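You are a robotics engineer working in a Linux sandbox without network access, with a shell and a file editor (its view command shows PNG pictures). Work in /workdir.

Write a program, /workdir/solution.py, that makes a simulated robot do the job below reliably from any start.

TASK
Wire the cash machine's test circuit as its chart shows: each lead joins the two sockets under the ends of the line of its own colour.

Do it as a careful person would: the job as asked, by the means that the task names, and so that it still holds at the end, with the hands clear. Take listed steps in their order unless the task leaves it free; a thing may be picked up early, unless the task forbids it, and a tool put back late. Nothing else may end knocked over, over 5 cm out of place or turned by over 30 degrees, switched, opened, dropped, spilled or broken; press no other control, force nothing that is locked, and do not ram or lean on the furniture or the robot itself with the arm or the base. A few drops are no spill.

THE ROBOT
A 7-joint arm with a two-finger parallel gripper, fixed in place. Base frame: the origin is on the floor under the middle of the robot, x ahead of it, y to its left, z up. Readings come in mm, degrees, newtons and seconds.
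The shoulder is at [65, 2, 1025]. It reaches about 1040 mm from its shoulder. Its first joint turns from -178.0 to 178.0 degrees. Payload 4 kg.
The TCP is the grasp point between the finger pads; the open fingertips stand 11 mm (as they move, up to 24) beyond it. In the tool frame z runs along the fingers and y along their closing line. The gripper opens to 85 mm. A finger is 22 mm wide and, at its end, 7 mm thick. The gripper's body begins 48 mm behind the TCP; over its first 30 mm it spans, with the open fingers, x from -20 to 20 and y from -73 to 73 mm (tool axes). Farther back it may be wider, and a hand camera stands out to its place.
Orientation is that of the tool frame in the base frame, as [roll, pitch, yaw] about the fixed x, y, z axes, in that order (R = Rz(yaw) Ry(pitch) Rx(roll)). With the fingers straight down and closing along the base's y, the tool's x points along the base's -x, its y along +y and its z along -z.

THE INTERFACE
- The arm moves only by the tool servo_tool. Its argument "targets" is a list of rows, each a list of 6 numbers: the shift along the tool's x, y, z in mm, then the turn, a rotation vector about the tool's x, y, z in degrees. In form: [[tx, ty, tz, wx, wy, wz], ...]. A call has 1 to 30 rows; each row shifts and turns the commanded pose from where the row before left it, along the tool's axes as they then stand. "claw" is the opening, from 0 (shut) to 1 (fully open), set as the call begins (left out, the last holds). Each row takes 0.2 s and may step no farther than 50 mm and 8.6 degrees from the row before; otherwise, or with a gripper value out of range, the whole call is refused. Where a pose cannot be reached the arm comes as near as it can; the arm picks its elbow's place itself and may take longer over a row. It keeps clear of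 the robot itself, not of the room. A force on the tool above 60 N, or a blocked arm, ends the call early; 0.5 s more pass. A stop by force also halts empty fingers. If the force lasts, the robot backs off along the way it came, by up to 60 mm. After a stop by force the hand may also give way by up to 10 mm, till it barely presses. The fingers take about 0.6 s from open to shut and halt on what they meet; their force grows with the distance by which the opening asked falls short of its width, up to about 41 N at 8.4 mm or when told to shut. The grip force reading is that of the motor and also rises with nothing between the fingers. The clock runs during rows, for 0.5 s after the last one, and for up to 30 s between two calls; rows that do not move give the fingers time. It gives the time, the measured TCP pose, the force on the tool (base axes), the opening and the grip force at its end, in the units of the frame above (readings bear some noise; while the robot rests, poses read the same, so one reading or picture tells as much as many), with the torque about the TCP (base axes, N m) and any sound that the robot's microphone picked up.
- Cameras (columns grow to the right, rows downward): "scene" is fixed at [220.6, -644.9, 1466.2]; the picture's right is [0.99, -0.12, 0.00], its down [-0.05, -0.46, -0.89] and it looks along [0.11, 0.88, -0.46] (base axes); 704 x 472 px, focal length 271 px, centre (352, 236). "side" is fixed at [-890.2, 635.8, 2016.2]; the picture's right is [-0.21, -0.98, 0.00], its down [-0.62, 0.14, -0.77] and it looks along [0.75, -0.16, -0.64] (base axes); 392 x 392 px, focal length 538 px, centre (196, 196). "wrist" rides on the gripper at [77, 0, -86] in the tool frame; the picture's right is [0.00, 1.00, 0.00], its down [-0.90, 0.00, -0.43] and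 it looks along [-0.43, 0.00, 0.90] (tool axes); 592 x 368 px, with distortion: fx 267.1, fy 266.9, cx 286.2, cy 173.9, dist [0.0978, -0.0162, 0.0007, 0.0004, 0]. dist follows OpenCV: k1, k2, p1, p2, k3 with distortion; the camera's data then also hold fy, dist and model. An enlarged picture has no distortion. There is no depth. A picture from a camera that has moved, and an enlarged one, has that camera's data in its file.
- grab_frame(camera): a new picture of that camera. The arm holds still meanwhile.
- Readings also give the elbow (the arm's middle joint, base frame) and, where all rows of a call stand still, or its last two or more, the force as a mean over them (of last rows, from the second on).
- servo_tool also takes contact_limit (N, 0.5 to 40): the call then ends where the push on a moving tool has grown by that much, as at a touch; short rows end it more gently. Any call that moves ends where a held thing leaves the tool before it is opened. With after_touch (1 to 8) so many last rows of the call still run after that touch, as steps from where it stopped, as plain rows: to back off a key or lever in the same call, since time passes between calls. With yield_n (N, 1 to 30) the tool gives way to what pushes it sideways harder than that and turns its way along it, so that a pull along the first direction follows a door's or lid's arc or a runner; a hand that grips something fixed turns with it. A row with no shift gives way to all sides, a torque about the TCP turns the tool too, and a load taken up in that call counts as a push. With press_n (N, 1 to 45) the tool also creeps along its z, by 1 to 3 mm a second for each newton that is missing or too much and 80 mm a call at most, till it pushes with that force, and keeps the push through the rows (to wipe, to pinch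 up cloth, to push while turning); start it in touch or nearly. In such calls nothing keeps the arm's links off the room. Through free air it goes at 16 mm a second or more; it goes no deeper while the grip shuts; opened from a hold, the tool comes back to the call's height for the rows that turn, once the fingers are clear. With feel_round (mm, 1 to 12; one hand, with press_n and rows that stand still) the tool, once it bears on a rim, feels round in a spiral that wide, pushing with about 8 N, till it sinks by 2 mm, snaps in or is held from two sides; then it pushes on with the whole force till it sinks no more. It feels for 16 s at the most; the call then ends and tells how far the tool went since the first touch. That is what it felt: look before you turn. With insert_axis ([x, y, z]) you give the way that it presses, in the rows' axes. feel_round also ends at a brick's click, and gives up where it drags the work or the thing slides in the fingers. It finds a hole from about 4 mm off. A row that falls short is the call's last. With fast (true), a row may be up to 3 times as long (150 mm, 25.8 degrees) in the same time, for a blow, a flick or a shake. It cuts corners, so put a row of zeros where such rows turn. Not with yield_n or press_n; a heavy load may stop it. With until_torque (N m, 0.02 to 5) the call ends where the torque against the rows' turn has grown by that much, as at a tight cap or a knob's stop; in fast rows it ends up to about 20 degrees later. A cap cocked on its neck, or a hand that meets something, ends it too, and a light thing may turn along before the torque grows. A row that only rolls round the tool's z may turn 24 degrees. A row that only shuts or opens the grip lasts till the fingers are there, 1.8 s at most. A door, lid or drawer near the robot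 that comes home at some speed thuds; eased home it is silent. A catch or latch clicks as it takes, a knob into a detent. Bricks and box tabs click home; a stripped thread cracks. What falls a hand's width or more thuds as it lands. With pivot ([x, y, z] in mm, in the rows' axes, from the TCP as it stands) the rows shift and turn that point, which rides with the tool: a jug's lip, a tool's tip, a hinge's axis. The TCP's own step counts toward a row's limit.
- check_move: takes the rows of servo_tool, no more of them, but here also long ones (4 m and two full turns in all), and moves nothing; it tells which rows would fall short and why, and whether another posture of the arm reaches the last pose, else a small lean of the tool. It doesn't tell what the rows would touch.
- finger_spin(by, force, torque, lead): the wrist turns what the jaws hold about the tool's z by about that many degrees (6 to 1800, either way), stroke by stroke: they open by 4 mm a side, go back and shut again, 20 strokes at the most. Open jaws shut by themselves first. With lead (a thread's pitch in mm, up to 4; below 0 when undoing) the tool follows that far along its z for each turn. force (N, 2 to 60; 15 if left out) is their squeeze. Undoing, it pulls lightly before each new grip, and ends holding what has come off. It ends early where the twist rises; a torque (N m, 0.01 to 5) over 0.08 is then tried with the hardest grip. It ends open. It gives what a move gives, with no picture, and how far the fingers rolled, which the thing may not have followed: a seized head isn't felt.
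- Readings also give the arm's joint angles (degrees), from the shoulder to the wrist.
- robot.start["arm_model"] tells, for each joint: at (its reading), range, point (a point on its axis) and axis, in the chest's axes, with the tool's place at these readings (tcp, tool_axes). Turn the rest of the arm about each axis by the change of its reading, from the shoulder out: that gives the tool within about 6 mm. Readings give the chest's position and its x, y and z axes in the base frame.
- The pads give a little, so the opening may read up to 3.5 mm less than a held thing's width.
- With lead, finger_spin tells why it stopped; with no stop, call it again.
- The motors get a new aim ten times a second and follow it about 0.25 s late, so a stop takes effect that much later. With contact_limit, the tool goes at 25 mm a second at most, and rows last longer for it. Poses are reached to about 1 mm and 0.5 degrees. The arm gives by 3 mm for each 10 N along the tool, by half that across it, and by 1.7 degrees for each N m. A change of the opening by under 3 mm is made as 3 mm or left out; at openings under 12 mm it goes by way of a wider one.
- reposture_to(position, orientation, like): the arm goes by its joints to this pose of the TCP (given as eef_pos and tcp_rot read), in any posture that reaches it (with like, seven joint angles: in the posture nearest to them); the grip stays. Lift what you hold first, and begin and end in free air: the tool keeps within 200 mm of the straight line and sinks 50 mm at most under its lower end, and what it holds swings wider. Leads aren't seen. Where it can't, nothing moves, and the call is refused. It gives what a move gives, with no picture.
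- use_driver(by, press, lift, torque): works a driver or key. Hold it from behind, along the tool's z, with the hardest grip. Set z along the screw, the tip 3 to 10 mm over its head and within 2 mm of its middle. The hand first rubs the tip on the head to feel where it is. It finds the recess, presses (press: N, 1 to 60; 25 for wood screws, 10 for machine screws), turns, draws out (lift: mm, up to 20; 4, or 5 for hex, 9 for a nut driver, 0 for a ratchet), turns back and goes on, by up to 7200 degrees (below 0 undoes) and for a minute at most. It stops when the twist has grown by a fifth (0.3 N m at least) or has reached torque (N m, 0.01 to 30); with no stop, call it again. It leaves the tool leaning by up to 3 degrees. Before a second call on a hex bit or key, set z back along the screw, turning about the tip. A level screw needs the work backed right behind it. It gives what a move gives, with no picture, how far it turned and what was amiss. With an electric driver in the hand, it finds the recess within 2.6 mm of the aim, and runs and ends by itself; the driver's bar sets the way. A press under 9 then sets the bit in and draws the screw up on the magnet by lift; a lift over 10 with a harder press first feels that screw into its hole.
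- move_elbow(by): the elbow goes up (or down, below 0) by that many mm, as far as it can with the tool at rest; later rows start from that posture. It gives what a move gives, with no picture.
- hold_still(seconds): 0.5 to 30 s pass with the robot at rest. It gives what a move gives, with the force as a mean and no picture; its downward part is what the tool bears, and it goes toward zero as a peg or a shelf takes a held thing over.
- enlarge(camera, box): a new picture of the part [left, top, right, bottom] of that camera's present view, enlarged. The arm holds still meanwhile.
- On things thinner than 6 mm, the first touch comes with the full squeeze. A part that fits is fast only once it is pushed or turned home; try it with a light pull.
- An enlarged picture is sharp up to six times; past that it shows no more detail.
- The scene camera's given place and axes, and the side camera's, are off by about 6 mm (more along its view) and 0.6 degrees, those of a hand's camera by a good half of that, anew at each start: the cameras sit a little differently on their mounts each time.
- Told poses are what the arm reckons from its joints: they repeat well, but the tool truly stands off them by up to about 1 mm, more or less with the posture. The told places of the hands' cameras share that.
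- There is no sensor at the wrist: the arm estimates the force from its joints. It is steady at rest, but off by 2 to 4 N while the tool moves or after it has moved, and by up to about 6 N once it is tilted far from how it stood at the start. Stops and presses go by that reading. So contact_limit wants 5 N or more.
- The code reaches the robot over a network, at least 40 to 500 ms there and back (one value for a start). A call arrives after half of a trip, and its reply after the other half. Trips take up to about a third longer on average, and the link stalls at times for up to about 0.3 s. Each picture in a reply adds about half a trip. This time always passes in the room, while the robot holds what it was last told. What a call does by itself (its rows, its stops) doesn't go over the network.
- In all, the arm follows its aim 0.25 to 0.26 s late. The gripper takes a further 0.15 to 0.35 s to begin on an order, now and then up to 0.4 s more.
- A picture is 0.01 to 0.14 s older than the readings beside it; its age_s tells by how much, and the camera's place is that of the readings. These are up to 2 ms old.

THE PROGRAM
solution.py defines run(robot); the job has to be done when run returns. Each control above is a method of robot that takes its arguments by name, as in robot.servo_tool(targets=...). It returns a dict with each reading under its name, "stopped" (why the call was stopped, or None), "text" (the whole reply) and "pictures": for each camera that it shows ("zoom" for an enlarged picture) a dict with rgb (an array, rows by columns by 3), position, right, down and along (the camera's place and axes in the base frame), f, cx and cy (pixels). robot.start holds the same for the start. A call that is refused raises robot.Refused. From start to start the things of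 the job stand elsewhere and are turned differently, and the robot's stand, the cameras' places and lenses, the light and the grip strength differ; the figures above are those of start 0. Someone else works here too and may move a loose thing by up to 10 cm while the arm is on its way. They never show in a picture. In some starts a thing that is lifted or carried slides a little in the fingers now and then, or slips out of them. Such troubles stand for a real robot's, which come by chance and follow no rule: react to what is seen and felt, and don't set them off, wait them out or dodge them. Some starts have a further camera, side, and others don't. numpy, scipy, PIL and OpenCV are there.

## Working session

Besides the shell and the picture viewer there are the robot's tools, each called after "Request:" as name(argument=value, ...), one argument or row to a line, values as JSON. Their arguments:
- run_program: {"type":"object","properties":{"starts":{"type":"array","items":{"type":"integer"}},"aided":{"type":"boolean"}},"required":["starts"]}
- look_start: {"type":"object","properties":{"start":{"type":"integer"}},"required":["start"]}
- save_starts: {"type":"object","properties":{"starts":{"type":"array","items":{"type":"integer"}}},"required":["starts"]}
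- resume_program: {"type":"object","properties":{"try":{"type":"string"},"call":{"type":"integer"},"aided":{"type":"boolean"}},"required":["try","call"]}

Start 0 reads:
time_s: 0.0
eef_pos: [376.0, 11.8, 1135.6]
tcp_rot: [-179.9, 0.0, 179.9]
force: [0.0, 0.0, 0.0]
moment: [0.0, 0.0, 0.0]
gripper_width: 85.1
grip_force: 0.2
joint angles: [109.6, -29.1, 69.6, 91.4, 27.5, 98.6, 141.7]
elbow: [136.1, -185.0, 1395.1]
chest position: [-0.1, 0.0, 1025.0]
chest axes: [[1.0, -0.0002, 0.0], [0.0002, 1.0, 0.0], [0.0, 0.0, 1.0]]
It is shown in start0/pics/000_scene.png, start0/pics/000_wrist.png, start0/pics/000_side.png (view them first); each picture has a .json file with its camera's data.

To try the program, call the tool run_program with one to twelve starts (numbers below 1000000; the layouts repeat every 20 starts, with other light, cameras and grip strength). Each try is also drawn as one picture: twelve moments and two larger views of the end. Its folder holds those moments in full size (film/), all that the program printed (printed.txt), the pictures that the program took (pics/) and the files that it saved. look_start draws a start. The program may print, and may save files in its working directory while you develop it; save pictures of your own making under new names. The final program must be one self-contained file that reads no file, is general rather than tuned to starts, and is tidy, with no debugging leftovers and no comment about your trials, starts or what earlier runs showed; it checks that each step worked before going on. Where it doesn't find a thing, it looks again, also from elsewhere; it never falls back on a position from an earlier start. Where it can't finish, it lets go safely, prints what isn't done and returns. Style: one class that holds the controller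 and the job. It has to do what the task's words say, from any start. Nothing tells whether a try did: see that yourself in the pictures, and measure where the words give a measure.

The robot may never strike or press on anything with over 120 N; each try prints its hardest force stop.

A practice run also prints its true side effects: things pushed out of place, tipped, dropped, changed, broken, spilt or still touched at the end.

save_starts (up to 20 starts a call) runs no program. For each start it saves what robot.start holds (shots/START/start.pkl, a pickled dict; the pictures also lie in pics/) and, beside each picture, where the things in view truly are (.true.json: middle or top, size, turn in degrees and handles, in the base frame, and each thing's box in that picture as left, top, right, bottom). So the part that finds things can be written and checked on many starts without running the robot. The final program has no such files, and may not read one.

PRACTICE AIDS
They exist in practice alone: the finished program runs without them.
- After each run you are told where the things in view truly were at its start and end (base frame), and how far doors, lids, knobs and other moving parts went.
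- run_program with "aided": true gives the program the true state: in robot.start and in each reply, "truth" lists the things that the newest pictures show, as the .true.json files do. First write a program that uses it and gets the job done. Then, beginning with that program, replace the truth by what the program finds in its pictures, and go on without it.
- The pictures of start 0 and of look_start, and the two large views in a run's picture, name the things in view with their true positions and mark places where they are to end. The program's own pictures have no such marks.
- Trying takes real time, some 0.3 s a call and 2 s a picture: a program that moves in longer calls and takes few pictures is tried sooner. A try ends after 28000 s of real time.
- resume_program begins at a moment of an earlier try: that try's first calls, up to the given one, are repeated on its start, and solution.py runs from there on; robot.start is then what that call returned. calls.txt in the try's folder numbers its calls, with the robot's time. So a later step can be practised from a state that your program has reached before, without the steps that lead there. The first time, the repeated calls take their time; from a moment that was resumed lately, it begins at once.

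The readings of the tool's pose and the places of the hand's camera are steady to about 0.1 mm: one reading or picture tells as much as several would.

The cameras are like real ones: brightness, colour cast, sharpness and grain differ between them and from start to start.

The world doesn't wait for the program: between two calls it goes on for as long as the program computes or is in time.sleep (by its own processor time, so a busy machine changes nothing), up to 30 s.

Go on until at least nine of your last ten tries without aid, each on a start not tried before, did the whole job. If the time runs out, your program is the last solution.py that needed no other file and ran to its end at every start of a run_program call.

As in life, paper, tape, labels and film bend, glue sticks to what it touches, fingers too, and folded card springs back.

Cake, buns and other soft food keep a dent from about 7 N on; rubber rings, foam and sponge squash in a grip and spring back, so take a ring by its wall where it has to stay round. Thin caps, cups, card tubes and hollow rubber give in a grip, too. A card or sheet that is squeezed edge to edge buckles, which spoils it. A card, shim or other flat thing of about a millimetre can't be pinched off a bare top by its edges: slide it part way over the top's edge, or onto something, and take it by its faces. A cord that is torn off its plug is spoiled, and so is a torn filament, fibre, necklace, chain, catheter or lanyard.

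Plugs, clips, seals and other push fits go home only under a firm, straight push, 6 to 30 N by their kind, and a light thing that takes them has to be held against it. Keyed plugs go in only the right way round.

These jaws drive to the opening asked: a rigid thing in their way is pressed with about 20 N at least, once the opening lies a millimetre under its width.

```bash
cd /workdir && ls -laR . | head -50 && cat start0/pics/*.json; nproc; free -g; python3 -c "import cv2, scipy, numpy, sys; print(cv2.__version__, scipy.__version__, numpy.__version__, sys.version)"; pip list 2>/dev/null
```

```text
.:
total 16
drwxr-xr-x  4 agent agent 4096 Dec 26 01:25 .
drwxr-xr-x 22 root  root  4096 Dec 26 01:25 ..
drwxr-xr-x  2 agent agent 4096 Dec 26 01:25 pics
drwxr-xr-x  3 agent agent 4096 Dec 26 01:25 start0

./pics:
total 8
drwxr-xr-x 2 agent agent 4096 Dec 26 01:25 .
drwxr-xr-x 4 agent agent 4096 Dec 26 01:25 ..

./start0:
total 12
drwxr-xr-x 3 agent agent 4096 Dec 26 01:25 .
drwxr-xr-x 4 agent agent 4096 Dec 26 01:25 ..
drwxr-xr-x 2 agent agent 4096 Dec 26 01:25 pics

./start0/pics:
total 1000
drwxr-xr-x 2 agent agent   4096 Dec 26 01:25 .
drwxr-xr-x 3 agent agent   4096 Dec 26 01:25 ..
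-rw-r--r-- 1 agent agent    197 Jan  1  1970 000_scene.json
-rw-r--r-- 1 agent agent 479025 Jan  1  1970 000_scene.png
-rw-r--r-- 1 agent agent    196 Jan  1  1970 000_side.json
-rw-r--r-- 1 agent agent 203653 Jan  1  1970 000_side.png
-rw-r--r-- 1 agent agent    270 Jan  1  1970 000_wrist.json
-rw-r--r-- 1 agent agent 319316 Jan  1  1970 000_wrist.png
{"position": [220.6, -644.9, 1466.2], "right": [0.9929, -0.1187, 0.0], "down": [-0.0545, -0.4559, -0.8884], "along": [0.1055, 0.8821, -0.4591], "f": 271.4, "cx": 352.0, "cy": 236.0, "age_s": 0.029}{"position": [-890.2, 635.8, 2016.2], "right": [-0.2134, -0.977, 0.0], "down": [-0.6248, 0.1365, -0.7687], "along": [0.751, -0.1641, -0.6395], "f": 538.5, "cx": 196.0, "cy": 196.0, "age_s": 0.015}{"position": [298.6, 13.0, 1221.3], "right": [0.0014, 1.0, -0.0007], "down": [0.9027, -0.001, 0.4301], "along": [0.4301, -0.0013, -0.9027], "f": 267.1, "cx": 286.2, "cy": 173.9, "fy": 266.9, "dist": [0.0978, -0.0162, 0.0007, 0.0004, 0], "model": "radial", "age_s": 0.02}2
               total        used        free      shared  buff/cache   available
Mem:               3           0           3           0           0           3
Swap:              0           0           0
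4.12.0 1.16.1 2.3.5 3.13.15 (main, Aug  5 2026, 12:25:43) [GCC 15.3.0]
```

View /workdir/start0/pics/000_scene.png

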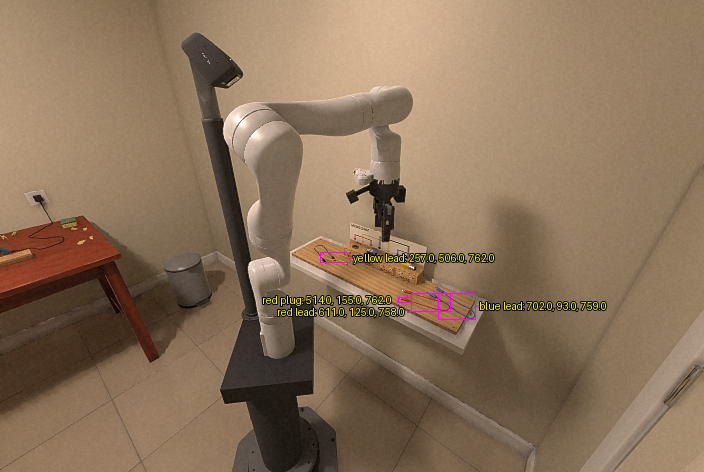

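View /workdir/start0/pics/000_wrist.png

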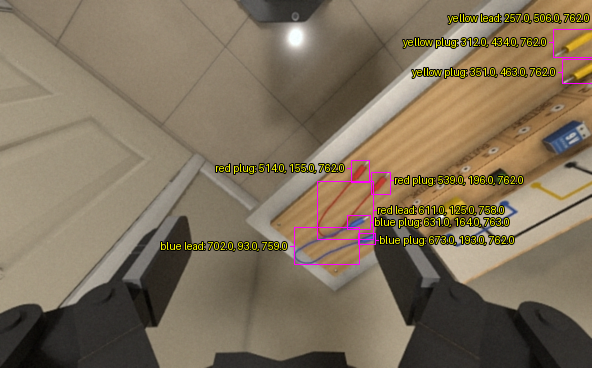

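View /workdir/start0/pics/000_side.png

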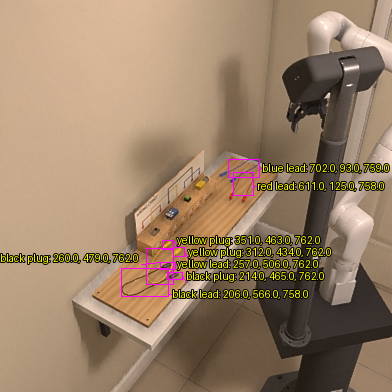

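Request:
save_starts(
  starts=[0,1,2,3,4,5,6,7,8,9,10,11,12,13,14,15,16,17,18,19],
)

```text
shots/0: start.pkl, pics/000_scene.true.json, pics/000_wrist.true.json, pics/000_side.true.json
shots/1: start.pkl, pics/000_scene.true.json, pics/000_wrist.true.json, pics/000_side.true.json
shots/2: start.pkl, pics/000_scene.true.json, pics/000_wrist.true.json, pics/000_side.true.json
shots/3: start.pkl, pics/000_scene.true.json, pics/000_wrist.true.json, pics/000_side.true.json
shots/4: start.pkl, pics/000_scene.true.json, pics/000_wrist.true.json, pics/000_side.true.json
shots/5: start.pkl, pics/000_scene.true.json, pics/000_wrist.true.json, pics/000_side.true.json
shots/6: start.pkl, pics/000_scene.true.json, pics/000_wrist.true.json, pics/000_side.true.json
shots/7: start.pkl, pics/000_scene.true.json, pics/000_wrist.true.json, pics/000_side.true.json
shots/8: start.pkl, pics/000_scene.true.json, pics/000_wrist.true.json, pics/000_side.true.json
shots/9: start.pkl, pics/000_scene.true.json, pics/000_wrist.true.json, pics/000_side.true.json
shots/10: start.pkl, pics/000_scene.true.json, pics/000_wrist.true.json, pics/000_side.true.json
shots/11: start.pkl, pics/000_scene.true.json, pics/000_wrist.true.json, pics/000_side.true.json
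shots/12: start.pkl, pics/000_scene.true.json, pics/000_wrist.true.json, pics/000_side.true.json
shots/13: start.pkl, pics/000_scene.true.json, pics/000_wrist.true.json, pics/000_side.true.json
shots/14: start.pkl, pics/000_scene.true.json, pics/000_wrist.true.json, pics/000_side.true.json
shots/15: start.pkl, pics/000_scene.true.json, pics/000_wrist.true.json, pics/000_side.true.json
shots/16: start.pkl, pics/000_scene.true.json, pics/000_wrist.true.json, pics/000_side.true.json
shots/17: start.pkl, pics/000_scene.true.json, pics/000_wrist.true.json, pics/000_side.true.json
shots/18: start.pkl, pics/000_scene.true.json, pics/000_wrist.true.json, pics/000_side.true.json
shots/19: start.pkl, pics/000_scene.true.json, pics/000_wrist.true.json, pics/000_side.true.json
```

```bash
cd /workdir && ls shots/0 shots/0/pics && cat shots/0/pics/000_scene.true.json; echo; cat shots/0/pics/000_side.true.json; echo; python3 -c "
import pickle, pprint
s=pickle.load(open('shots/0/start.pkl','rb'))
for k,v in s.items():
    if k=='pictures':
        for c,p in v.items():
            print(c,{a:(b if a!='rgb' else b.shape) for a,b in p.items()})
    else: print(k, pprint.pformat(v))
"
```

```text
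shots/0:
pics
start.pkl

shots/0/pics:
000_scene.json
000_scene.png
000_scene.true.json
000_side.json
000_side.png
000_side.true.json
000_wrist.json
000_wrist.png
000_wrist.true.json
{"time_s": 0.0, "things": [{"name": "red lead", "centre": [611.0, 125.0, 758.0], "corners": [[559.0, 184.0, 762.0], [534.0, 143.0, 762.0], [653.0, 82.0, 758.0], [672.0, 113.0, 758.0]], "top_z": 762.0, "box": [411, 293, 450, 311]}, {"name": "red plug", "centre": [514.0, 155.0, 762.0], "size": [12.0, 12.0, 51.0], "yaw": 59.0, "tilt": 90, "foot_top_z": [754.0, 771.0], "box": [398, 297, 411, 302]}, {"name": "red plug", "centre": [539.0, 196.0, 762.0], "size": [12.0, 12.0, 51.0], "yaw": 59.0, "tilt": 90, "foot_top_z": [754.0, 771.0]}, {"name": "yellow lead", "centre": [257.0, 506.0, 762.0], "corners": [[218.0, 549.0, 761.0], [197.0, 518.0, 762.0], [298.0, 453.0, 762.0], [337.0, 482.0, 762.0]], "top_z": 768.0, "box": [320, 252, 349, 262]}, {"name": "yellow plug", "centre": [312.0, 434.0, 762.0], "size": [12.0, 12.0, 51.0], "yaw": 37.0, "tilt": 90, "foot_top_z": [754.0, 771.0]}, {"name": "yellow plug", "centre": [351.0, 463.0, 762.0], "size": [12.0, 12.0, 51.0], "yaw": 37.0, "tilt": 90, "foot_top_z": [754.0, 771.0]}, {"name": "black lead", "centre": [206.0, 566.0, 758.0], "corners": [[171.0, 618.0, 758.0], [207.0, 487.0, 762.0], [253.0, 502.0, 762.0], [203.0, 628.0, 758.0]], "top_z": 762.0}, {"name": "black plug", "centre": [214.0, 465.0, 762.0], "size": [12.0, 12.0, 51.0], "yaw": 18.0, "tilt": 90, "foot_top_z": [754.0, 771.0]}, {"name": "black plug", "centre": [260.0, 479.0, 762.0], "size": [12.0, 12.0, 51.0], "yaw": 18.0, "tilt": 90, "foot_top_z": [754.0, 771.0]}, {"name": "blue lead", "centre": [702.0, 93.0, 759.0], "corners": [[644.0, 145.0, 763.0], [720.0, 33.0, 757.0], [747.0, 55.0, 757.0], [683.0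, 171.0, 762.0]], "top_z": 763.0, "box": [438, 293, 475, 319]}, {"name": "blue plug", "centre": [631.0, 164.0, 763.0], "size": [12.0, 12.0, 51.0], "yaw": 31.0, "tilt": 88, "foot_top_z": [754.0, 771.0]}, {"name": "blue plug", "centre": [673.0, 193.0, 762.0], "size": [12.0, 12.0, 51.0], "yaw": 26.0, "tilt": 90, "foot_top_z": [754.0, 771.0]}]}
{"time_s": 0.0, "things": [{"name": "red lead", "centre": [611.0, 125.0, 758.0], "corners": [[559.0, 184.0, 762.0], [534.0, 143.0, 762.0], [653.0, 82.0, 758.0], [672.0, 113.0, 758.0]], "top_z": 762.0, "box": [233, 172, 253, 195]}, {"name": "red plug", "centre": [514.0, 155.0, 762.0], "size": [12.0, 12.0, 51.0], "yaw": 59.0, "tilt": 90, "foot_top_z": [754.0, 771.0]}, {"name": "red plug", "centre": [539.0, 196.0, 762.0], "size": [12.0, 12.0, 51.0], "yaw": 59.0, "tilt": 90, "foot_top_z": [754.0, 771.0]}, {"name": "yellow lead", "centre": [257.0, 506.0, 762.0], "corners": [[218.0, 549.0, 761.0], [197.0, 518.0, 762.0], [298.0, 453.0, 762.0], [337.0, 482.0, 762.0]], "top_z": 768.0, "box": [146, 248, 173, 284]}, {"name": "yellow plug", "centre": [312.0, 434.0, 762.0], "size": [12.0, 12.0, 51.0], "yaw": 37.0, "tilt": 90, "foot_top_z": [754.0, 771.0], "box": [173, 247, 184, 256]}, {"name": "yellow plug", "centre": [351.0, 463.0, 762.0], "size": [12.0, 12.0, 51.0], "yaw": 37.0, "tilt": 90, "foot_top_z": [754.0, 771.0], "box": [162, 240, 173, 249]}, {"name": "black lead", "centre": [206.0, 566.0, 758.0], "corners": [[171.0, 618.0, 758.0], [207.0, 487.0, 762.0], [253.0, 502.0, 762.0], [203.0, 628.0, 758.0]], "top_z": 762.0, "box": [121, 268, 168, 296]}, {"name": "black plug", "centre": [214.0, 465.0, 762.0], "size": [12.0, 12.0, 51.0], "yaw": 18.0, "tilt": 90, "foot_top_z": [754.0, 771.0], "box": [167, 272, 182, 279]}, {"name": "black plug", "centre":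 [260.0, 479.0, 762.0], "size": [12.0, 12.0, 51.0], "yaw": 18.0, "tilt": 90, "foot_top_z": [754.0, 771.0], "box": [160, 262, 175, 269]}, {"name": "blue lead", "centre": [702.0, 93.0, 759.0], "corners": [[644.0, 145.0, 763.0], [720.0, 33.0, 757.0], [747.0, 55.0, 757.0], [683.0, 171.0, 762.0]], "top_z": 763.0, "box": [228, 159, 259, 177]}, {"name": "blue plug", "centre": [631.0, 164.0, 763.0], "size": [12.0, 12.0, 51.0], "yaw": 31.0, "tilt": 88, "foot_top_z": [754.0, 771.0]}, {"name": "blue plug", "centre": [673.0, 193.0, 762.0], "size": [12.0, 12.0, 51.0], "yaw": 26.0, "tilt": 90, "foot_top_z": [754.0, 771.0]}]}
stopped None
text ('time_s: 0.0\n'
 'eef_pos: [376.0, 11.8, 1135.6]\n'
 'tcp_rot: [-179.9, 0.0, 179.9]\n'
 'force: [0.0, 0.0, 0.0]\n'
 'moment: [0.0, 0.0, 0.0]\n'
 'gripper_width: 85.1\n'
 'grip_force: 0.2\n'
 'joint angles: [109.6, -29.1, 69.6, 91.4, 27.5, 98.6, 141.7]\n'
 'elbow: [136.1, -185.0, 1395.1]\n'
 'chest position: [-0.1, 0.0, 1025.0]\n'
 'chest axes: [[1.0, -0.0002, 0.0], [0.0002, 1.0, 0.0], [0.0, 0.0, 1.0]]')
time_s 0.0
eef_pos [376.0, 11.8, 1135.6]
tcp_rot [-179.9, 0.0, 179.9]
force [0.0, 0.0, 0.0]
moment [0.0, 0.0, 0.0]
gripper_width 85.1
grip_force 0.2
joint angles [109.6, -29.1, 69.6, 91.4, 27.5, 98.6, 141.7]
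elbow [136.1, -185.0, 1395.1]
chest position [-0.1, 0.0, 1025.0]
chest axes [[1.0, -0.0002, 0.0], [0.0002, 1.0, 0.0], [0.0, 0.0, 1.0]]
scene {'position': array([ 220.6, -644.9, 1466.2]), 'right': array([ 0.9929, -0.1187,  0.    ]), 'down': array([-0.0545, -0.4559, -0.8884]), 'along': array([ 0.1055,  0.8821, -0.4591]), 'f': 271.4, 'cx': 352.0, 'cy': 236.0, 'age_s': 0.029, 'rgb': (472, 704, 3)}
wrist {'position': array([ 298.6,   13. , 1221.3]), 'right': array([ 1.4e-03,  1.0e+00, -7.0e-04]), 'down': array([ 0.9027, -0.001 ,  0.4301]), 'along': array([ 0.4301, -0.0013, -0.9027]), 'f': 267.1, 'cx': 286.2, 'cy': 173.9, 'fy': 266.9, 'dist': array([ 0.0978, -0.0162,  0.0007,  0.0004,  0.    ]), 'model': 'radial', 'age_s': 0.02, 'rgb': (368, 592, 3)}
side {'position': array([-890.2,  635.8, 2016.2]), 'right': array([-0.2134, -0.977 ,  0.    ]), 'down': array([-0.6248,  0.1365, -0.7687]), 'along': array([ 0.751 , -0.1641, -0.6395]), 'f': 538.5, 'cx': 196.0, 'cy': 196.0, 'age_s': 0.015, 'rgb': (392, 392, 3)}
arm_model {'at': [109.62, -29.13, 69.58, 91.35, 27.52, 98.62, 141.67],
 'axis': [[0.0, 0.0, 1.0],
          [-0.9419, -0.3359, 0.0],
          [-0.1635, 0.4586, -0.8735],
          [-0.6036, 0.6538, 0.4562],
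          [-0.7762, -0.6125, -0.1492],
          [-0.6194, 0.7851, -0.0007],
          [0.0001, 0.0009, 1.0]],
 'point': [[60.0, 0.0, -128.4],
           [65.1, 1.8, 0.0],
           [105.5, -92.5, 183.8],
           [136.0, -184.8, 370.4],
           [294.0, -53.0, 404.5],
           [376.1, 12.0, 420.3],
           [375.9, 12.0, 252.8]],
 'range': [[-175.0, 175.0],
           [-126.0, 126.0],
           [-175.0, 175.0],
           [2.0, 145.0],
           [-175.0, 175.0],
           [-117.0, 117.0],
           [-175.0, 175.0]],
 'slides': [False, False, False, False, False, False, False],
 'tcp': [375.9, 11.9, 110.8],
 'tool_axes': [[-1.0, 0.001, 0.0001],
               [0.001, 1.0, -0.0009],
               [-0.0001, -0.0009, -1.0]]}
```

```bash
cd /workdir && mkdir -p w && python3 -c "
import pickle, numpy as np, cv2
ims=[];ws=[]
for i in range(20):
    s=pickle.load(open(f'shots/{i}/start.pkl','rb'))
    print(i,s['eef_pos'],s['tcp_rot'],list(s['pictures'].keys()),s['pictures']['scene']['position'],s['pictures']['scene']['rgb'].shape,s['pictures']['scene']['f'],s['pictures']['wrist']['rgb'].shape,s['pictures']['wrist']['f'],s['pictures']['wrist']['position'])
    a=cv2.resize(s['pictures']['scene']['rgb'][:,:,::-1],(500,335)); cv2.putText(a,str(i),(5,25),0,1,(0,255,0),2); ims.append(a)
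    a=cv2.resize(s['pictures']['wrist']['rgb'][:,:,::-1],(500,310)); cv2.putText(a,str(i),(5,25),0,1,(0,255,0),2); ws.append(a)
cv2.imwrite('w/scenes.png',np.vstack([np.hstack(ims[r*4:r*4+4]) for r in range(5)]))
cv2.imwrite('w/wrists.png',np.vstack([np.hstack(ws[r*4:r*4+4]) for r in range(5)]))
"
```

```text
0 [376.0, 11.8, 1135.6] [-179.9, 0.0, 179.9] ['scene', 'wrist', 'side'] [ 220.6 -644.9 1466.2] (472, 704, 3) 271.4 (368, 592, 3) 267.1 [ 298.6   13.  1221.3]
1 [368.4, 275.2, 1134.3] [180.0, 0.0, -180.0] ['scene', 'wrist', 'side'] [  53.8  649.8 1464.6] (472, 704, 3) 278.3 (368, 592, 3) 267.1 [ 292.6  275.6 1220.4]
2 [276.0, 255.0, 1155.6] [-179.9, 0.0, -180.0] ['scene', 'wrist', 'side'] [ 219.  -494.5 1307.1] (472, 704, 3) 323.6 (368, 592, 3) 267.1 [ 198.8  256.  1241.8]
3 [244.4, 389.7, 1065.7] [-180.0, 0.0, -180.0] ['scene', 'wrist', 'side'] [ 222.1 -495.4 1466.1] (472, 704, 3) 303.9 (368, 592, 3) 267.1 [ 167.6  388.6 1151.8]
4 [302.0, 224.1, 1121.3] [180.0, -0.1, -180.0] ['scene', 'wrist', 'side'] [ 401.6 -645.2 1306. ] (472, 704, 3) 336.2 (368, 592, 3) 267.1 [ 226.1  224.8 1207.3]
5 [189.5, 324.8, 1161.5] [180.0, 0.0, 180.0] ['scene', 'wrist', 'side'] [ 398.7 -494.9 1306.3] (472, 704, 3) 355.1 (368, 592, 3) 267.1 [ 111.8  325.1 1247.7]
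6 [323.8, 326.6, 1063.2] [-180.0, 0.0, 180.0] ['scene', 'wrist', 'side'] [ 402.6 -495.3 1306.6] (472, 704, 3) 328.2 (368, 592, 3) 267.1 [ 246.5  325.4 1149.5]
7 [371.9, -58.1, 1157.9] [180.0, 0.0, 179.9] ['scene', 'wrist', 'side'] [ 222.8 -494.8 1308.3] (472, 704, 3) 292.6 (368, 592, 3) 267.1 [ 295.9  -58.8 1244. ]
8 [375.1, 33.9, 1159.3] [180.0, 0.0, 179.9] ['scene', 'wrist', 'side'] [ 221.2 -645.  1306.2] (472, 704, 3) 279.6 (368, 592, 3) 267.1 [ 298.7   33.6 1245.1]
9 [417.6, -46.8, 1090.6] [-180.0, 0.1, 180.0] ['scene', 'wrist', 'side'] [ 221.  -495.5 1305.3] (472, 704, 3) 272.8 (368, 592, 3) 267.1 [ 341.2  -46.4 1176.2]
10 [116.9, 357.7, 1140.0] [-180.0, 0.0, 180.0] ['scene', 'wrist', 'side'] [ 398.6 -495.6 1465.4] (472, 704, 3) 279.7 (368, 592, 3) 267.1 [  39.9  357.  1226.2]
11 [276.7, 255.2, 1167.2] [-180.0, 0.0, -180.0] ['scene', 'wrist', 'side'] [ 223.8 -496.4 1306.4] (472, 704, 3) 317.9 (368, 592, 3) 267.1 [ 200.7  254.7 1253.4]
12 [116.7, 356.9, 1100.6] [-180.0, 0.0, 179.9] ['scene', 'wrist', 'side'] [ 400.9 -645.2 1305.6] (472, 704, 3) 276.8 (368, 592, 3) 267.1 [  39.   356.5 1186.8]
13 [375.0, 24.3, 1160.6] [-179.7, 0.0, -179.8] ['scene', 'wrist', 'side'] [  51.9  646.7 1464.5] (472, 704, 3) 286.9 (368, 592, 3) 267.1 [ 297.5   25.4 1246.8]
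14 [237.1, 291.6, 1165.0] [-179.9, -0.1, 180.0] ['scene', 'wrist', 'side'] [  51.7 -644.9 1306.6] (472, 704, 3) 358.9 (368, 592, 3) 267.1 [ 159.6  291.8 1251.3]
15 [184.3, 328.0, 1106.2] [179.9, -0.1, 179.7] ['scene', 'wrist', 'side'] [ 398.  -495.7 1305.5] (472, 704, 3) 291.4 (368, 592, 3) 267.1 [ 108.   327.3 1192.2]
16 [365.9, 278.1, 1109.3] [180.0, -0.1, -179.9] ['scene', 'wrist', 'side'] [ 222.6 -495.4 1466.4] (472, 704, 3) 361.1 (368, 592, 3) 267.1 [ 290.1  278.7 1195.4]
17 [184.8, 327.5, 1116.2] [180.0, 0.0, -180.0] ['scene', 'wrist', 'side'] [ 398.4 -495.  1306.2] (472, 704, 3) 308.2 (368, 592, 3) 267.1 [ 108.4  328.4 1202.3]
18 [464.1, 201.7, 1138.5] [180.0, 0.0, 180.0] ['scene', 'wrist', 'side'] [ 224.  -645.9 1307.7] (472, 704, 3) 356.8 (368, 592, 3) 267.1 [ 388.4  201.7 1224.6]
19 [277.4, 253.9, 1131.9] [180.0, 0.0, 180.0] ['scene', 'wrist', 'side'] [ 222.6 -495.2 1466.8] (472, 704, 3) 273.4 (368, 592, 3) 267.1 [ 199.9  254.9 1218. ]
```

View /workdir/w/scenes.png

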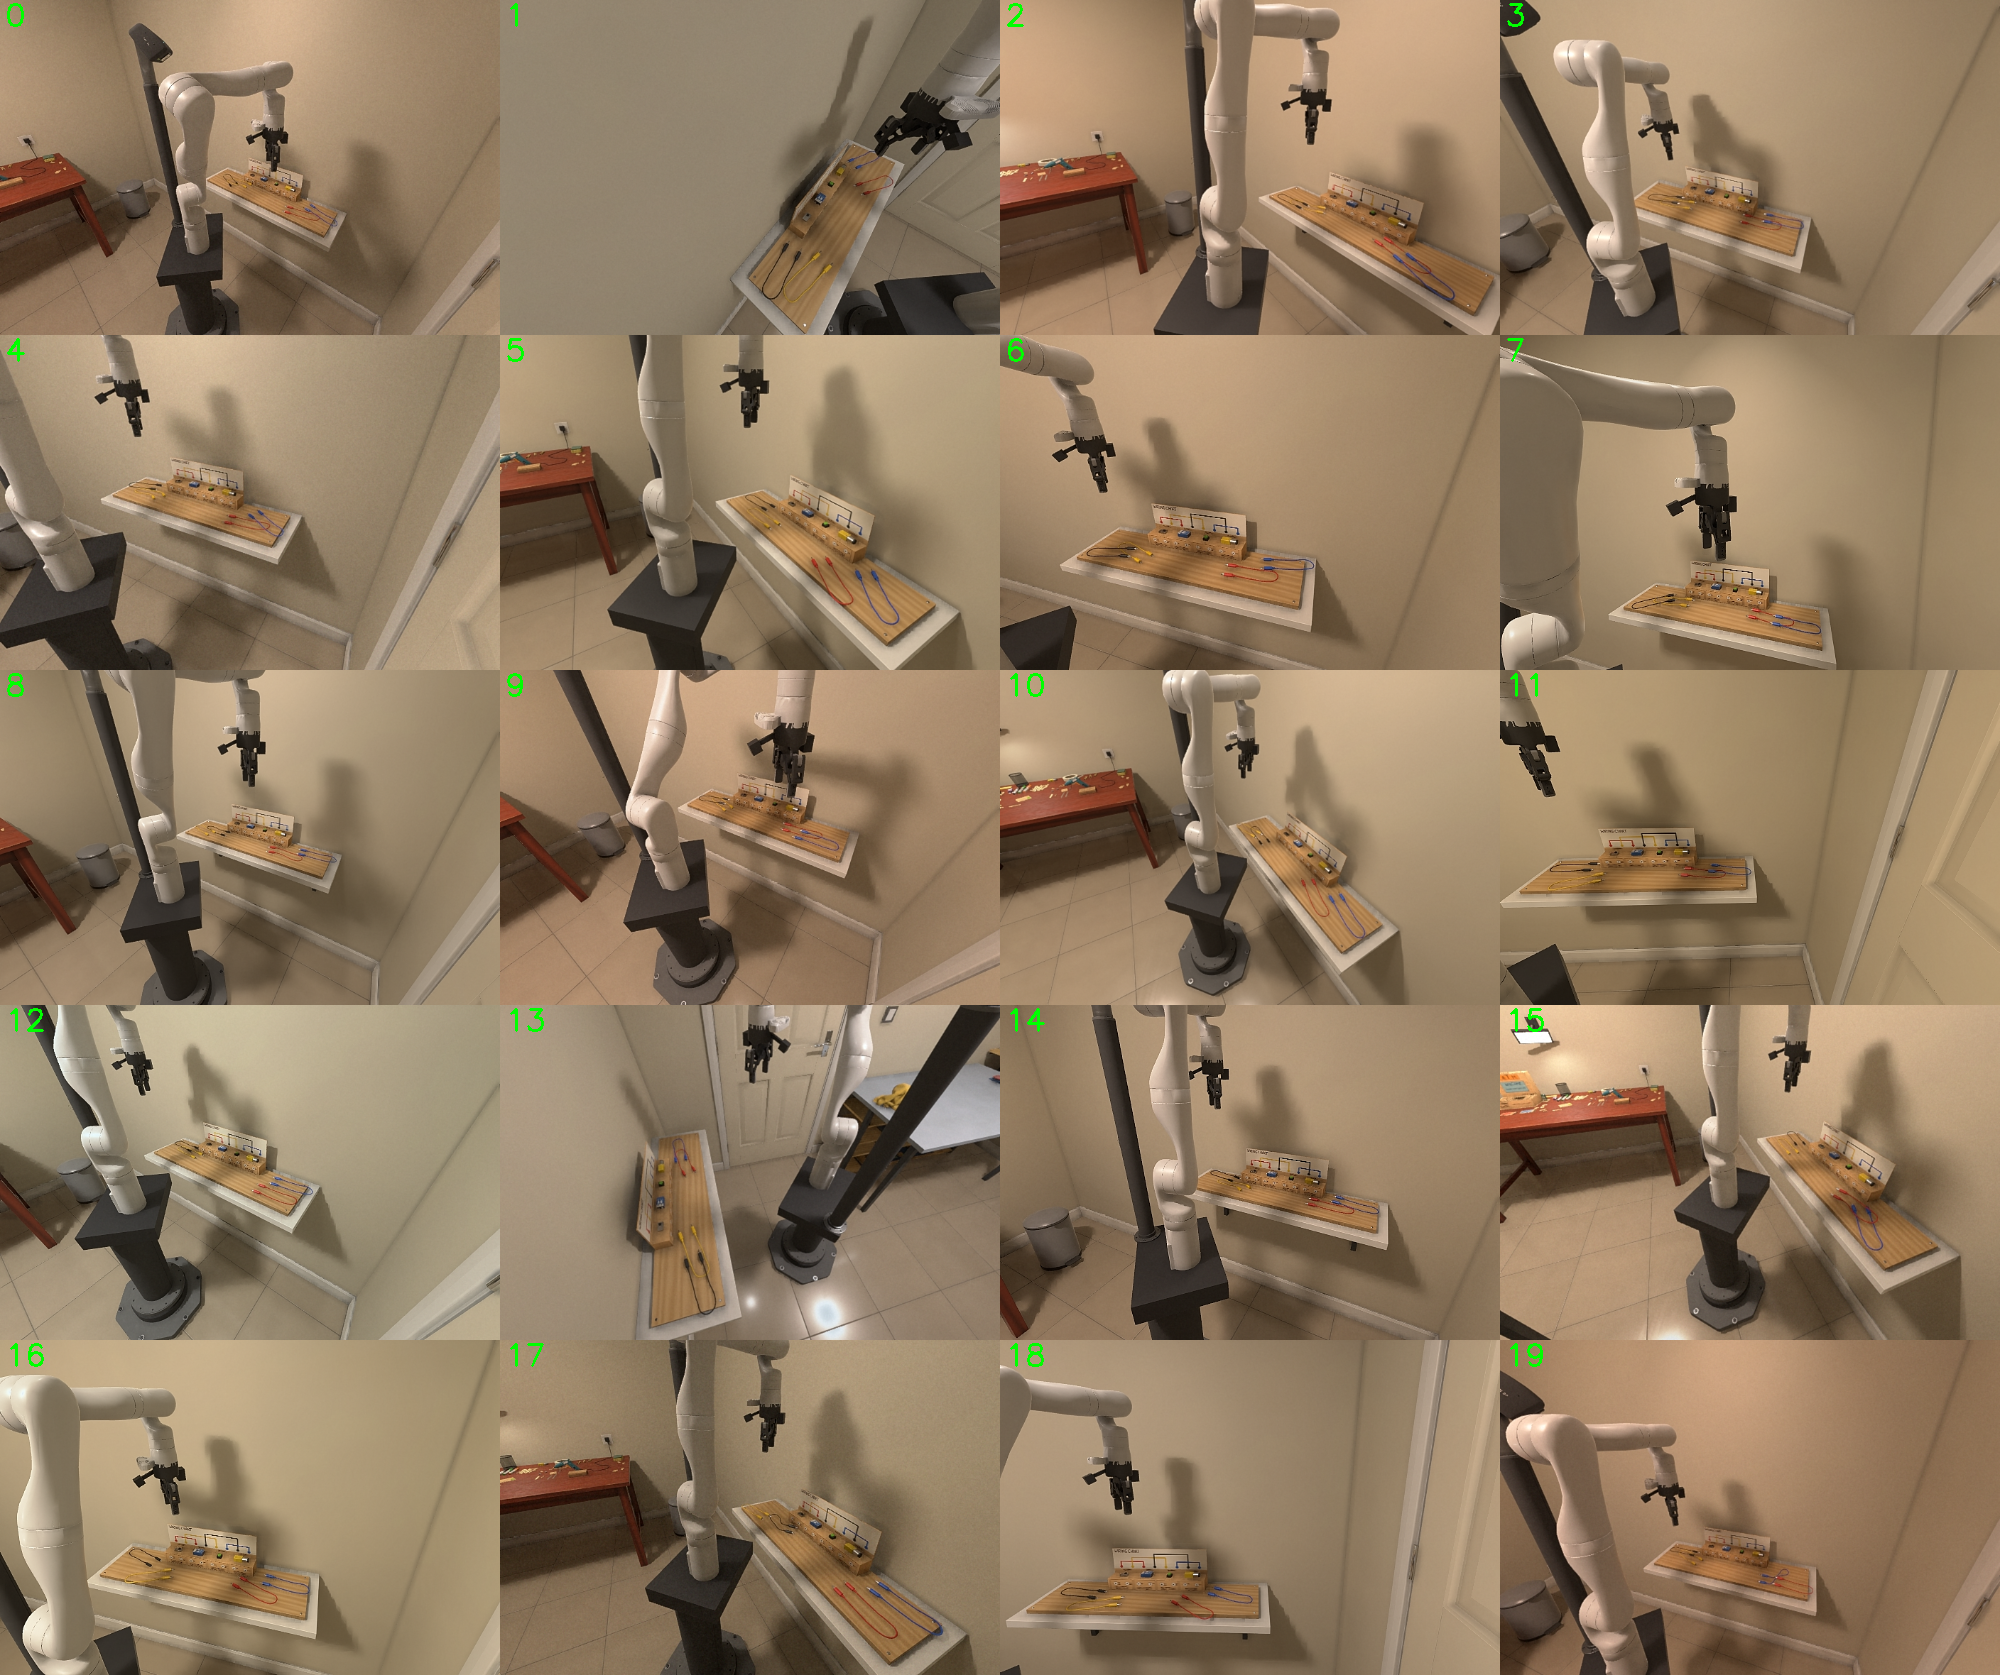

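View /workdir/w/wrists.png

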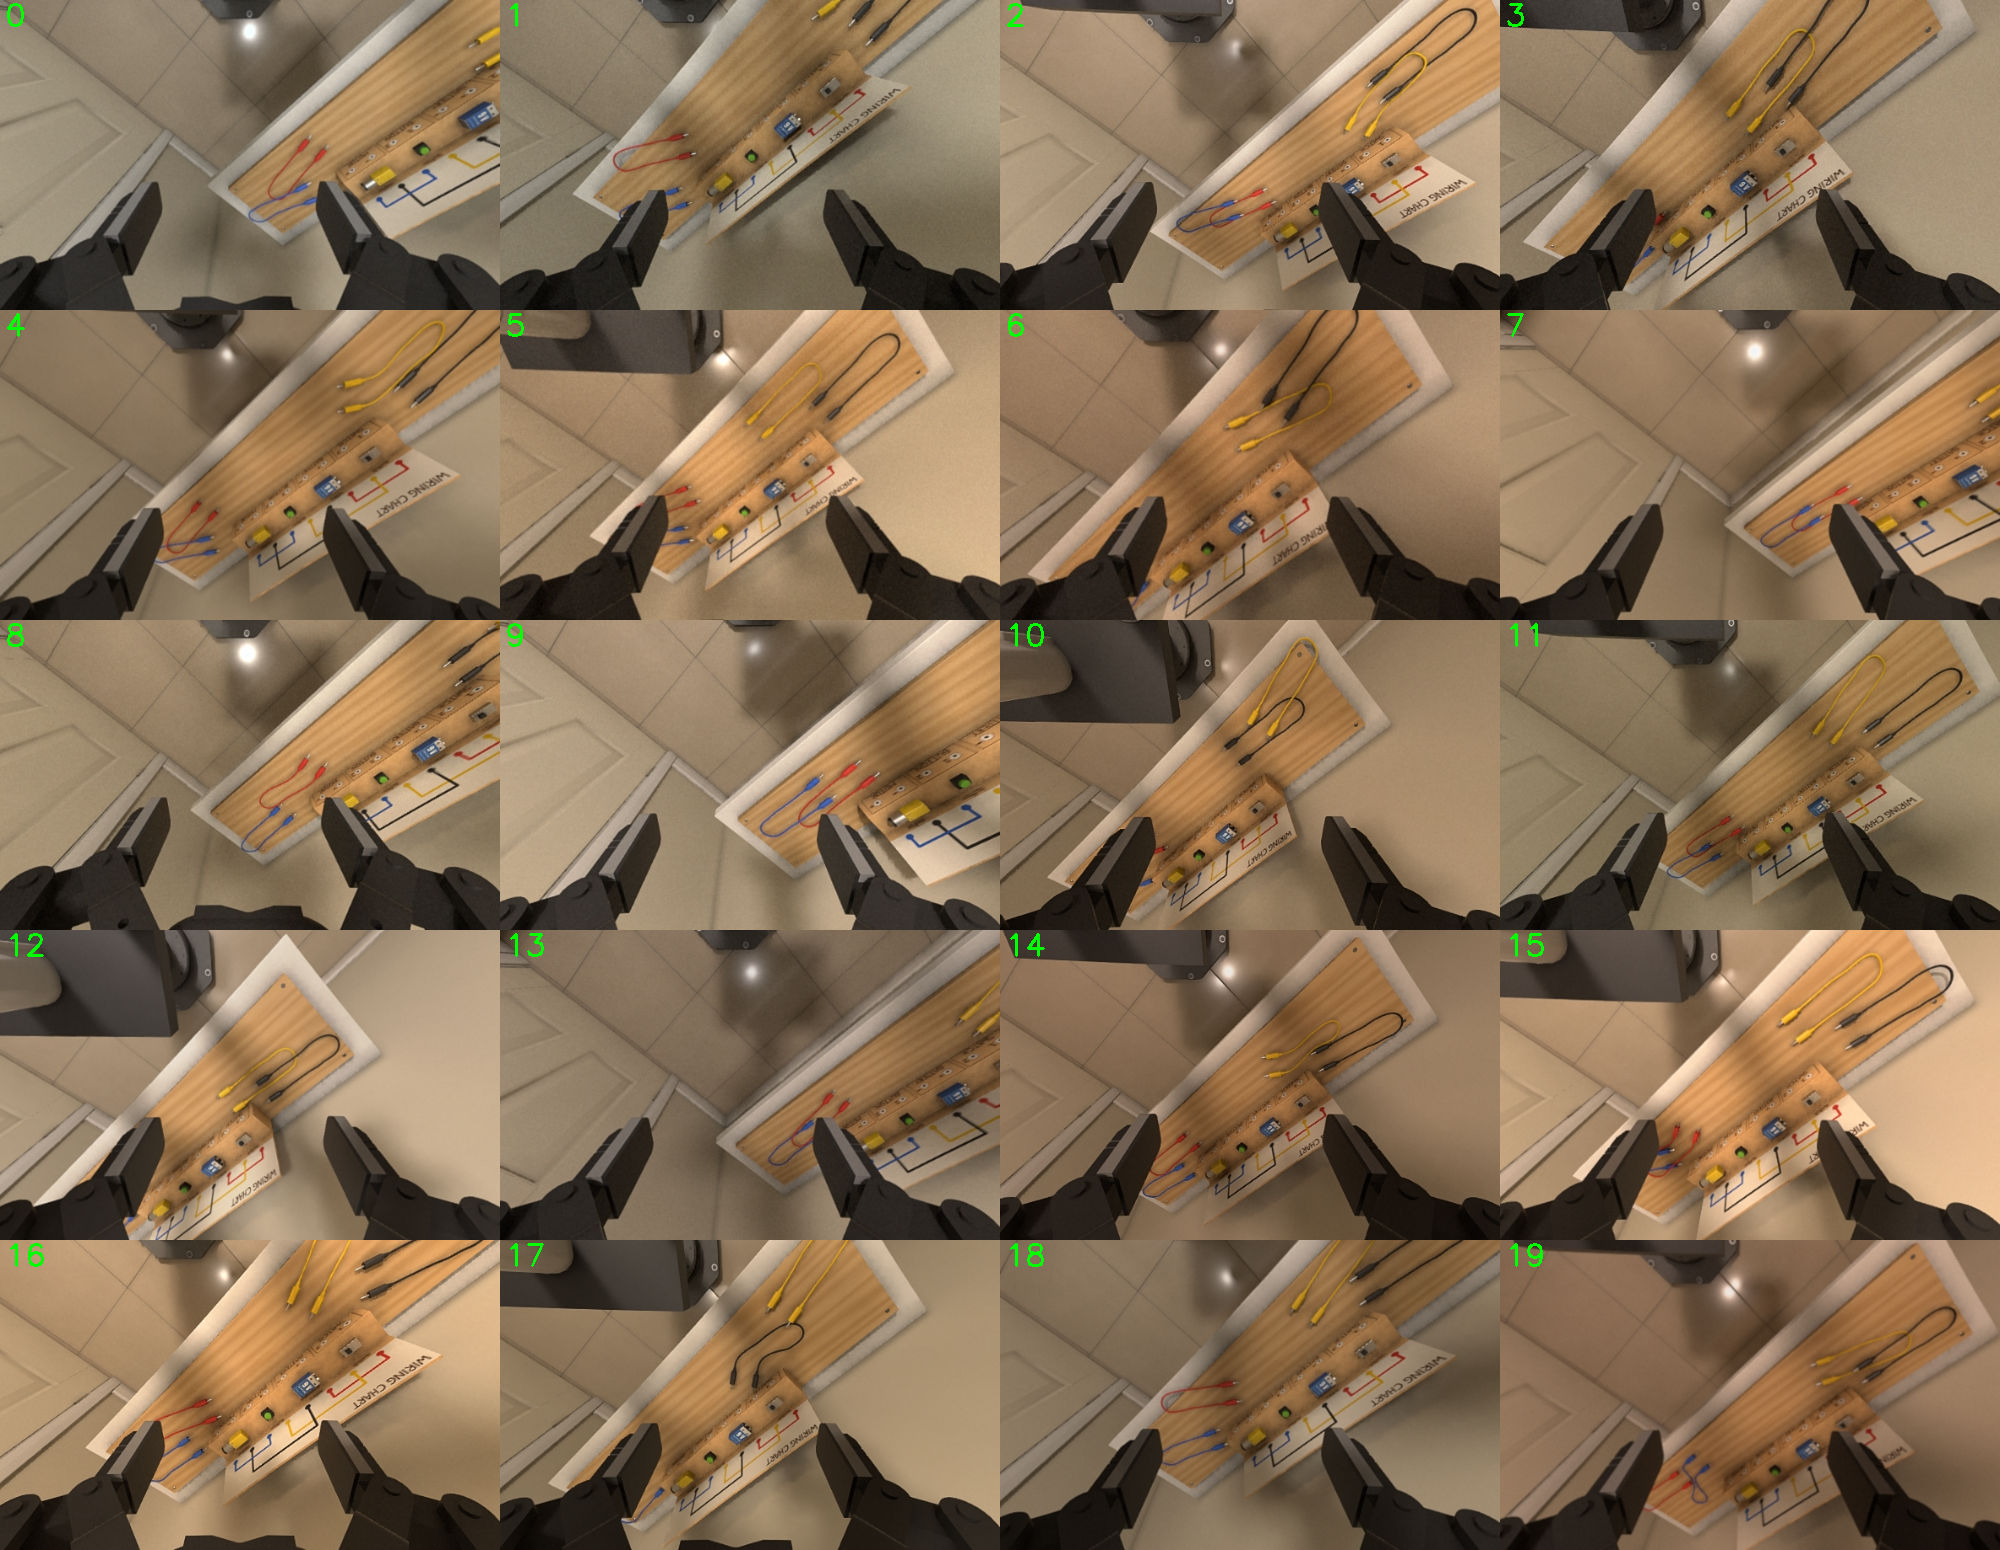

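```bash
cd /workdir && python3 -c "
import json,glob
for i in range(20):
    d={}
    for c in ['scene','wrist','side']:
        t=json.load(open(f'shots/{i}/pics/000_{c}.true.json'))['things']
        for x in t: d[(x['name'],tuple(x['centre']))]=x
    print(i, set(k[0] for k in d if 'plug' not in k[0] and 'lead' not in k[0]))
    print('   ',' '.join(f\"{k[0][:3]}{[int(v) for v in k[1]]}y{int(x['yaw'])}t{x.get('tilt')}\" for k,x in d.items() if 'plug' in k[0]))
"
```

```text
0 set()
    red[514, 155, 762]y59t90 red[539, 196, 762]y59t90 yel[312, 434, 762]y37t90 yel[351, 463, 762]y37t90 bla[214, 465, 762]y18t90 bla[260, 479, 762]y18t90 blu[631, 164, 763]y31t88 blu[673, 193, 762]y26t90
1 set()
    red[480, 134, 762]y15t90 red[527, 147, 762]y15t90 yel[208, 390, 762]y33t90 yel[248, 416, 762]y33t90 bla[255, 477, 762]y50t90 bla[285, 513, 762]y50t90 blu[624, 106, 762]y22t90 blu[668, 124, 762]y22t90
2 set()
    red[560, 302, 762]y32t90 red[601, 327, 762]y31t90 yel[375, 495, 762]y72t90 yel[390, 541, 762]y72t90 bla[277, 527, 762]y46t90 bla[311, 562, 762]y46t90 blu[596, 226, 762]y22t90 blu[642, 243, 762]y19t89
3 set()
    red[497, 175, 762]y50t90 red[528, 211, 762]y50t90 yel[281, 376, 762]y52t90 yel[311, 414, 762]y52t90 bla[229, 444, 762]y54t90 bla[257, 483, 762]y54t90 blu[594, 138, 763]y47t88 blu[625, 175, 762]y50t90
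4 set()
    red[560, 116, 762]y54t90 red[588, 156, 762]y54t90 yel[279, 424, 762]y13t90 yel[326, 435, 762]y13t90 bla[277, 519, 762]y53t90 bla[306, 557, 762]y53t90 blu[664, 133, 763]y12t88 blu[710, 146, 762]y16t90
5 set()
    red[437, 172, 762]y23t90 red[482, 191, 762]y23t90 yel[254, 343, 762]y46t90 yel[287, 378, 762]y46t90 bla[214, 481, 762]y50t90 bla[245, 518, 762]y50t90 blu[567, 150, 762]y13t90 blu[614, 160, 762]y13t90
6 set()
    red[621, 85, 762]y51t90 red[651, 122, 762]y51t90 yel[363, 314, 762]y26t90 yel[407, 335, 762]y26t90 bla[321, 369, 762]y57t90 bla[347, 409, 763]y54t88 blu[754, 48, 762]y61t90 blu[778, 90, 762]y61t90
7 set()
    red[614, 187, 762]y41t90 red[650, 219, 762]y41t90 yel[395, 403, 762]y48t90 yel[427, 439, 762]y49t90 bla[353, 472, 763]y77t88 bla[356, 520, 763]y75t88 blu[674, 105, 762]y42t90 blu[710, 135, 763]y38t88
8 set()
    red[525, 177, 762]y63t90 red[546, 220, 762]y63t90 yel[217, 456, 762]y27t90 yel[260, 478, 762]y27t90 bla[310, 424, 762]y45t90 bla[344, 458, 762]y45t90 blu[663, 119, 762]y52t90 blu[693, 156, 762]y52t90
9 set()
    red[540, 170, 762]y52t90 red[566, 211, 762]y51t90 yel[286, 414, 762]y20t90 yel[330, 433, 762]y21t90 bla[282, 489, 763]y54t88 bla[311, 535, 762]y56t89 blu[572, 103, 762]y51t90 blu[620, 137, 762]y45t89
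10 set()
    red[455, 125, 762]y26t90 red[498, 145, 762]y26t90 yel[147, 383, 762]y61t90 yel[171, 424, 763]y58t89 bla[202, 336, 762]y39t90 bla[240, 366, 762]y39t90 blu[573, 74, 762]y29t90 blu[615, 97, 762]y29t90
11 set()
    red[590, 211, 762]y39t90 red[627, 240, 762]y39t90 yel[337, 421, 762]y63t90 yel[360, 463, 762]y63t90 bla[332, 534, 762]y45t90 bla[366, 568, 762]y45t90 blu[682, 151, 763]y32t88 blu[721, 178, 762]y36t90
12 set()
    red[551, -23, 762]y50t90 red[583, 13, 762]y50t90 yel[280, 318, 762]y39t90 yel[317, 349, 762]y39t90 bla[253, 398, 762]y39t90 bla[291, 427, 762]y40t90 blu[638, 14, 762]y54t90 blu[667, 52, 762]y54t90
13 set()
    red[585, 244, 762]y63t90 red[607, 287, 762]y63t90 yel[391, 475, 762]y60t90 yel[415, 516, 762]y60t90 bla[307, 536, 763]y53t88 bla[334, 576, 762]y56t90 blu[667, 207, 762]y49t90 blu[698, 243, 762]y49t90
14 set()
    red[583, 132, 762]y45t90 red[617, 166, 762]y45t90 yel[346, 360, 762]y11t90 yel[393, 370, 762]y11t90 bla[330, 469, 762]y31t90 bla[372, 493, 762]y31t90 blu[690, 115, 762]y37t90 blu[728, 143, 762]y37t90
15 set()
    red[448, 177, 762]y70t90 red[465, 222, 762]y70t90 yel[186, 416, 762]y40t90 yel[223, 446, 762]y40t90 bla[194, 524, 762]y35t90 bla[234, 551, 762]y35t90 blu[512, 143, 762]y16t90 blu[558, 156, 762]y16t90
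16 set()
    red[540, 189, 762]y24t90 red[584, 208, 762]y24t90 yel[322, 367, 762]y69t90 yel[340, 412, 762]y69t90 bla[275, 489, 762]y25t90 bla[318, 509, 762]y25t90 blu[646, 139, 762]y40t90 blu[683, 170, 762]y40t90
17 set()
    red[494, 39, 762]y44t90 red[529, 73, 762]y44t90 yel[143, 387, 762]y57t90 yel[169, 427, 762]y57t90 bla[297, 310, 762]y81t90 bla[305, 357, 762]y81t90 blu[598, 71, 762]y52t90 blu[627, 109, 762]y52t90
18 set()
    red[600, 171, 762]y10t90 red[647, 179, 762]y10t90 yel[431, 308, 762]y58t90 yel[456, 349, 762]y58t90 bla[384, 418, 762]y34t90 bla[424, 444, 762]y34t90 blu[734, 124, 762]y24t90 blu[778, 144, 762]y24t90
19 set()
    red[674, 73, 762]y41t90 red[710, 105, 762]y41t90 yel[356, 417, 762]y23t90 yel[400, 435, 762]y21t90 bla[364, 501, 762]y42t90 bla[390, 525, 762]y41t90 blu[619, 121, 762]y46t90 blu[653, 155, 762]y46t90
```

Request:
look_start(
  start=11,
)

```text
time_s: 0.0
eef_pos: [276.7, 255.2, 1167.2]
tcp_rot: [-180.0, 0.0, -180.0]
force: [0.0, 0.0, 0.0]
moment: [0.0, 0.0, 0.0]
gripper_width: 85.1
grip_force: 0.1
joint angles: [48.6, 3.0, -0.9, 81.2, 0.0, 95.8, 130.5]
elbow: [78.0, 13.0, 1444.9]
chest position: [-0.0, 0.2, 1024.7]
chest axes: [[1.0, -0.0002, 0.0], [0.0002, 1.0, 0.0], [0.0, 0.0, 1.0]]
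pictures: runs/002_start11/pics/000_scene.png, runs/002_start11/pics/000_wrist.png, runs/002_start11/pics/000_side.png
```

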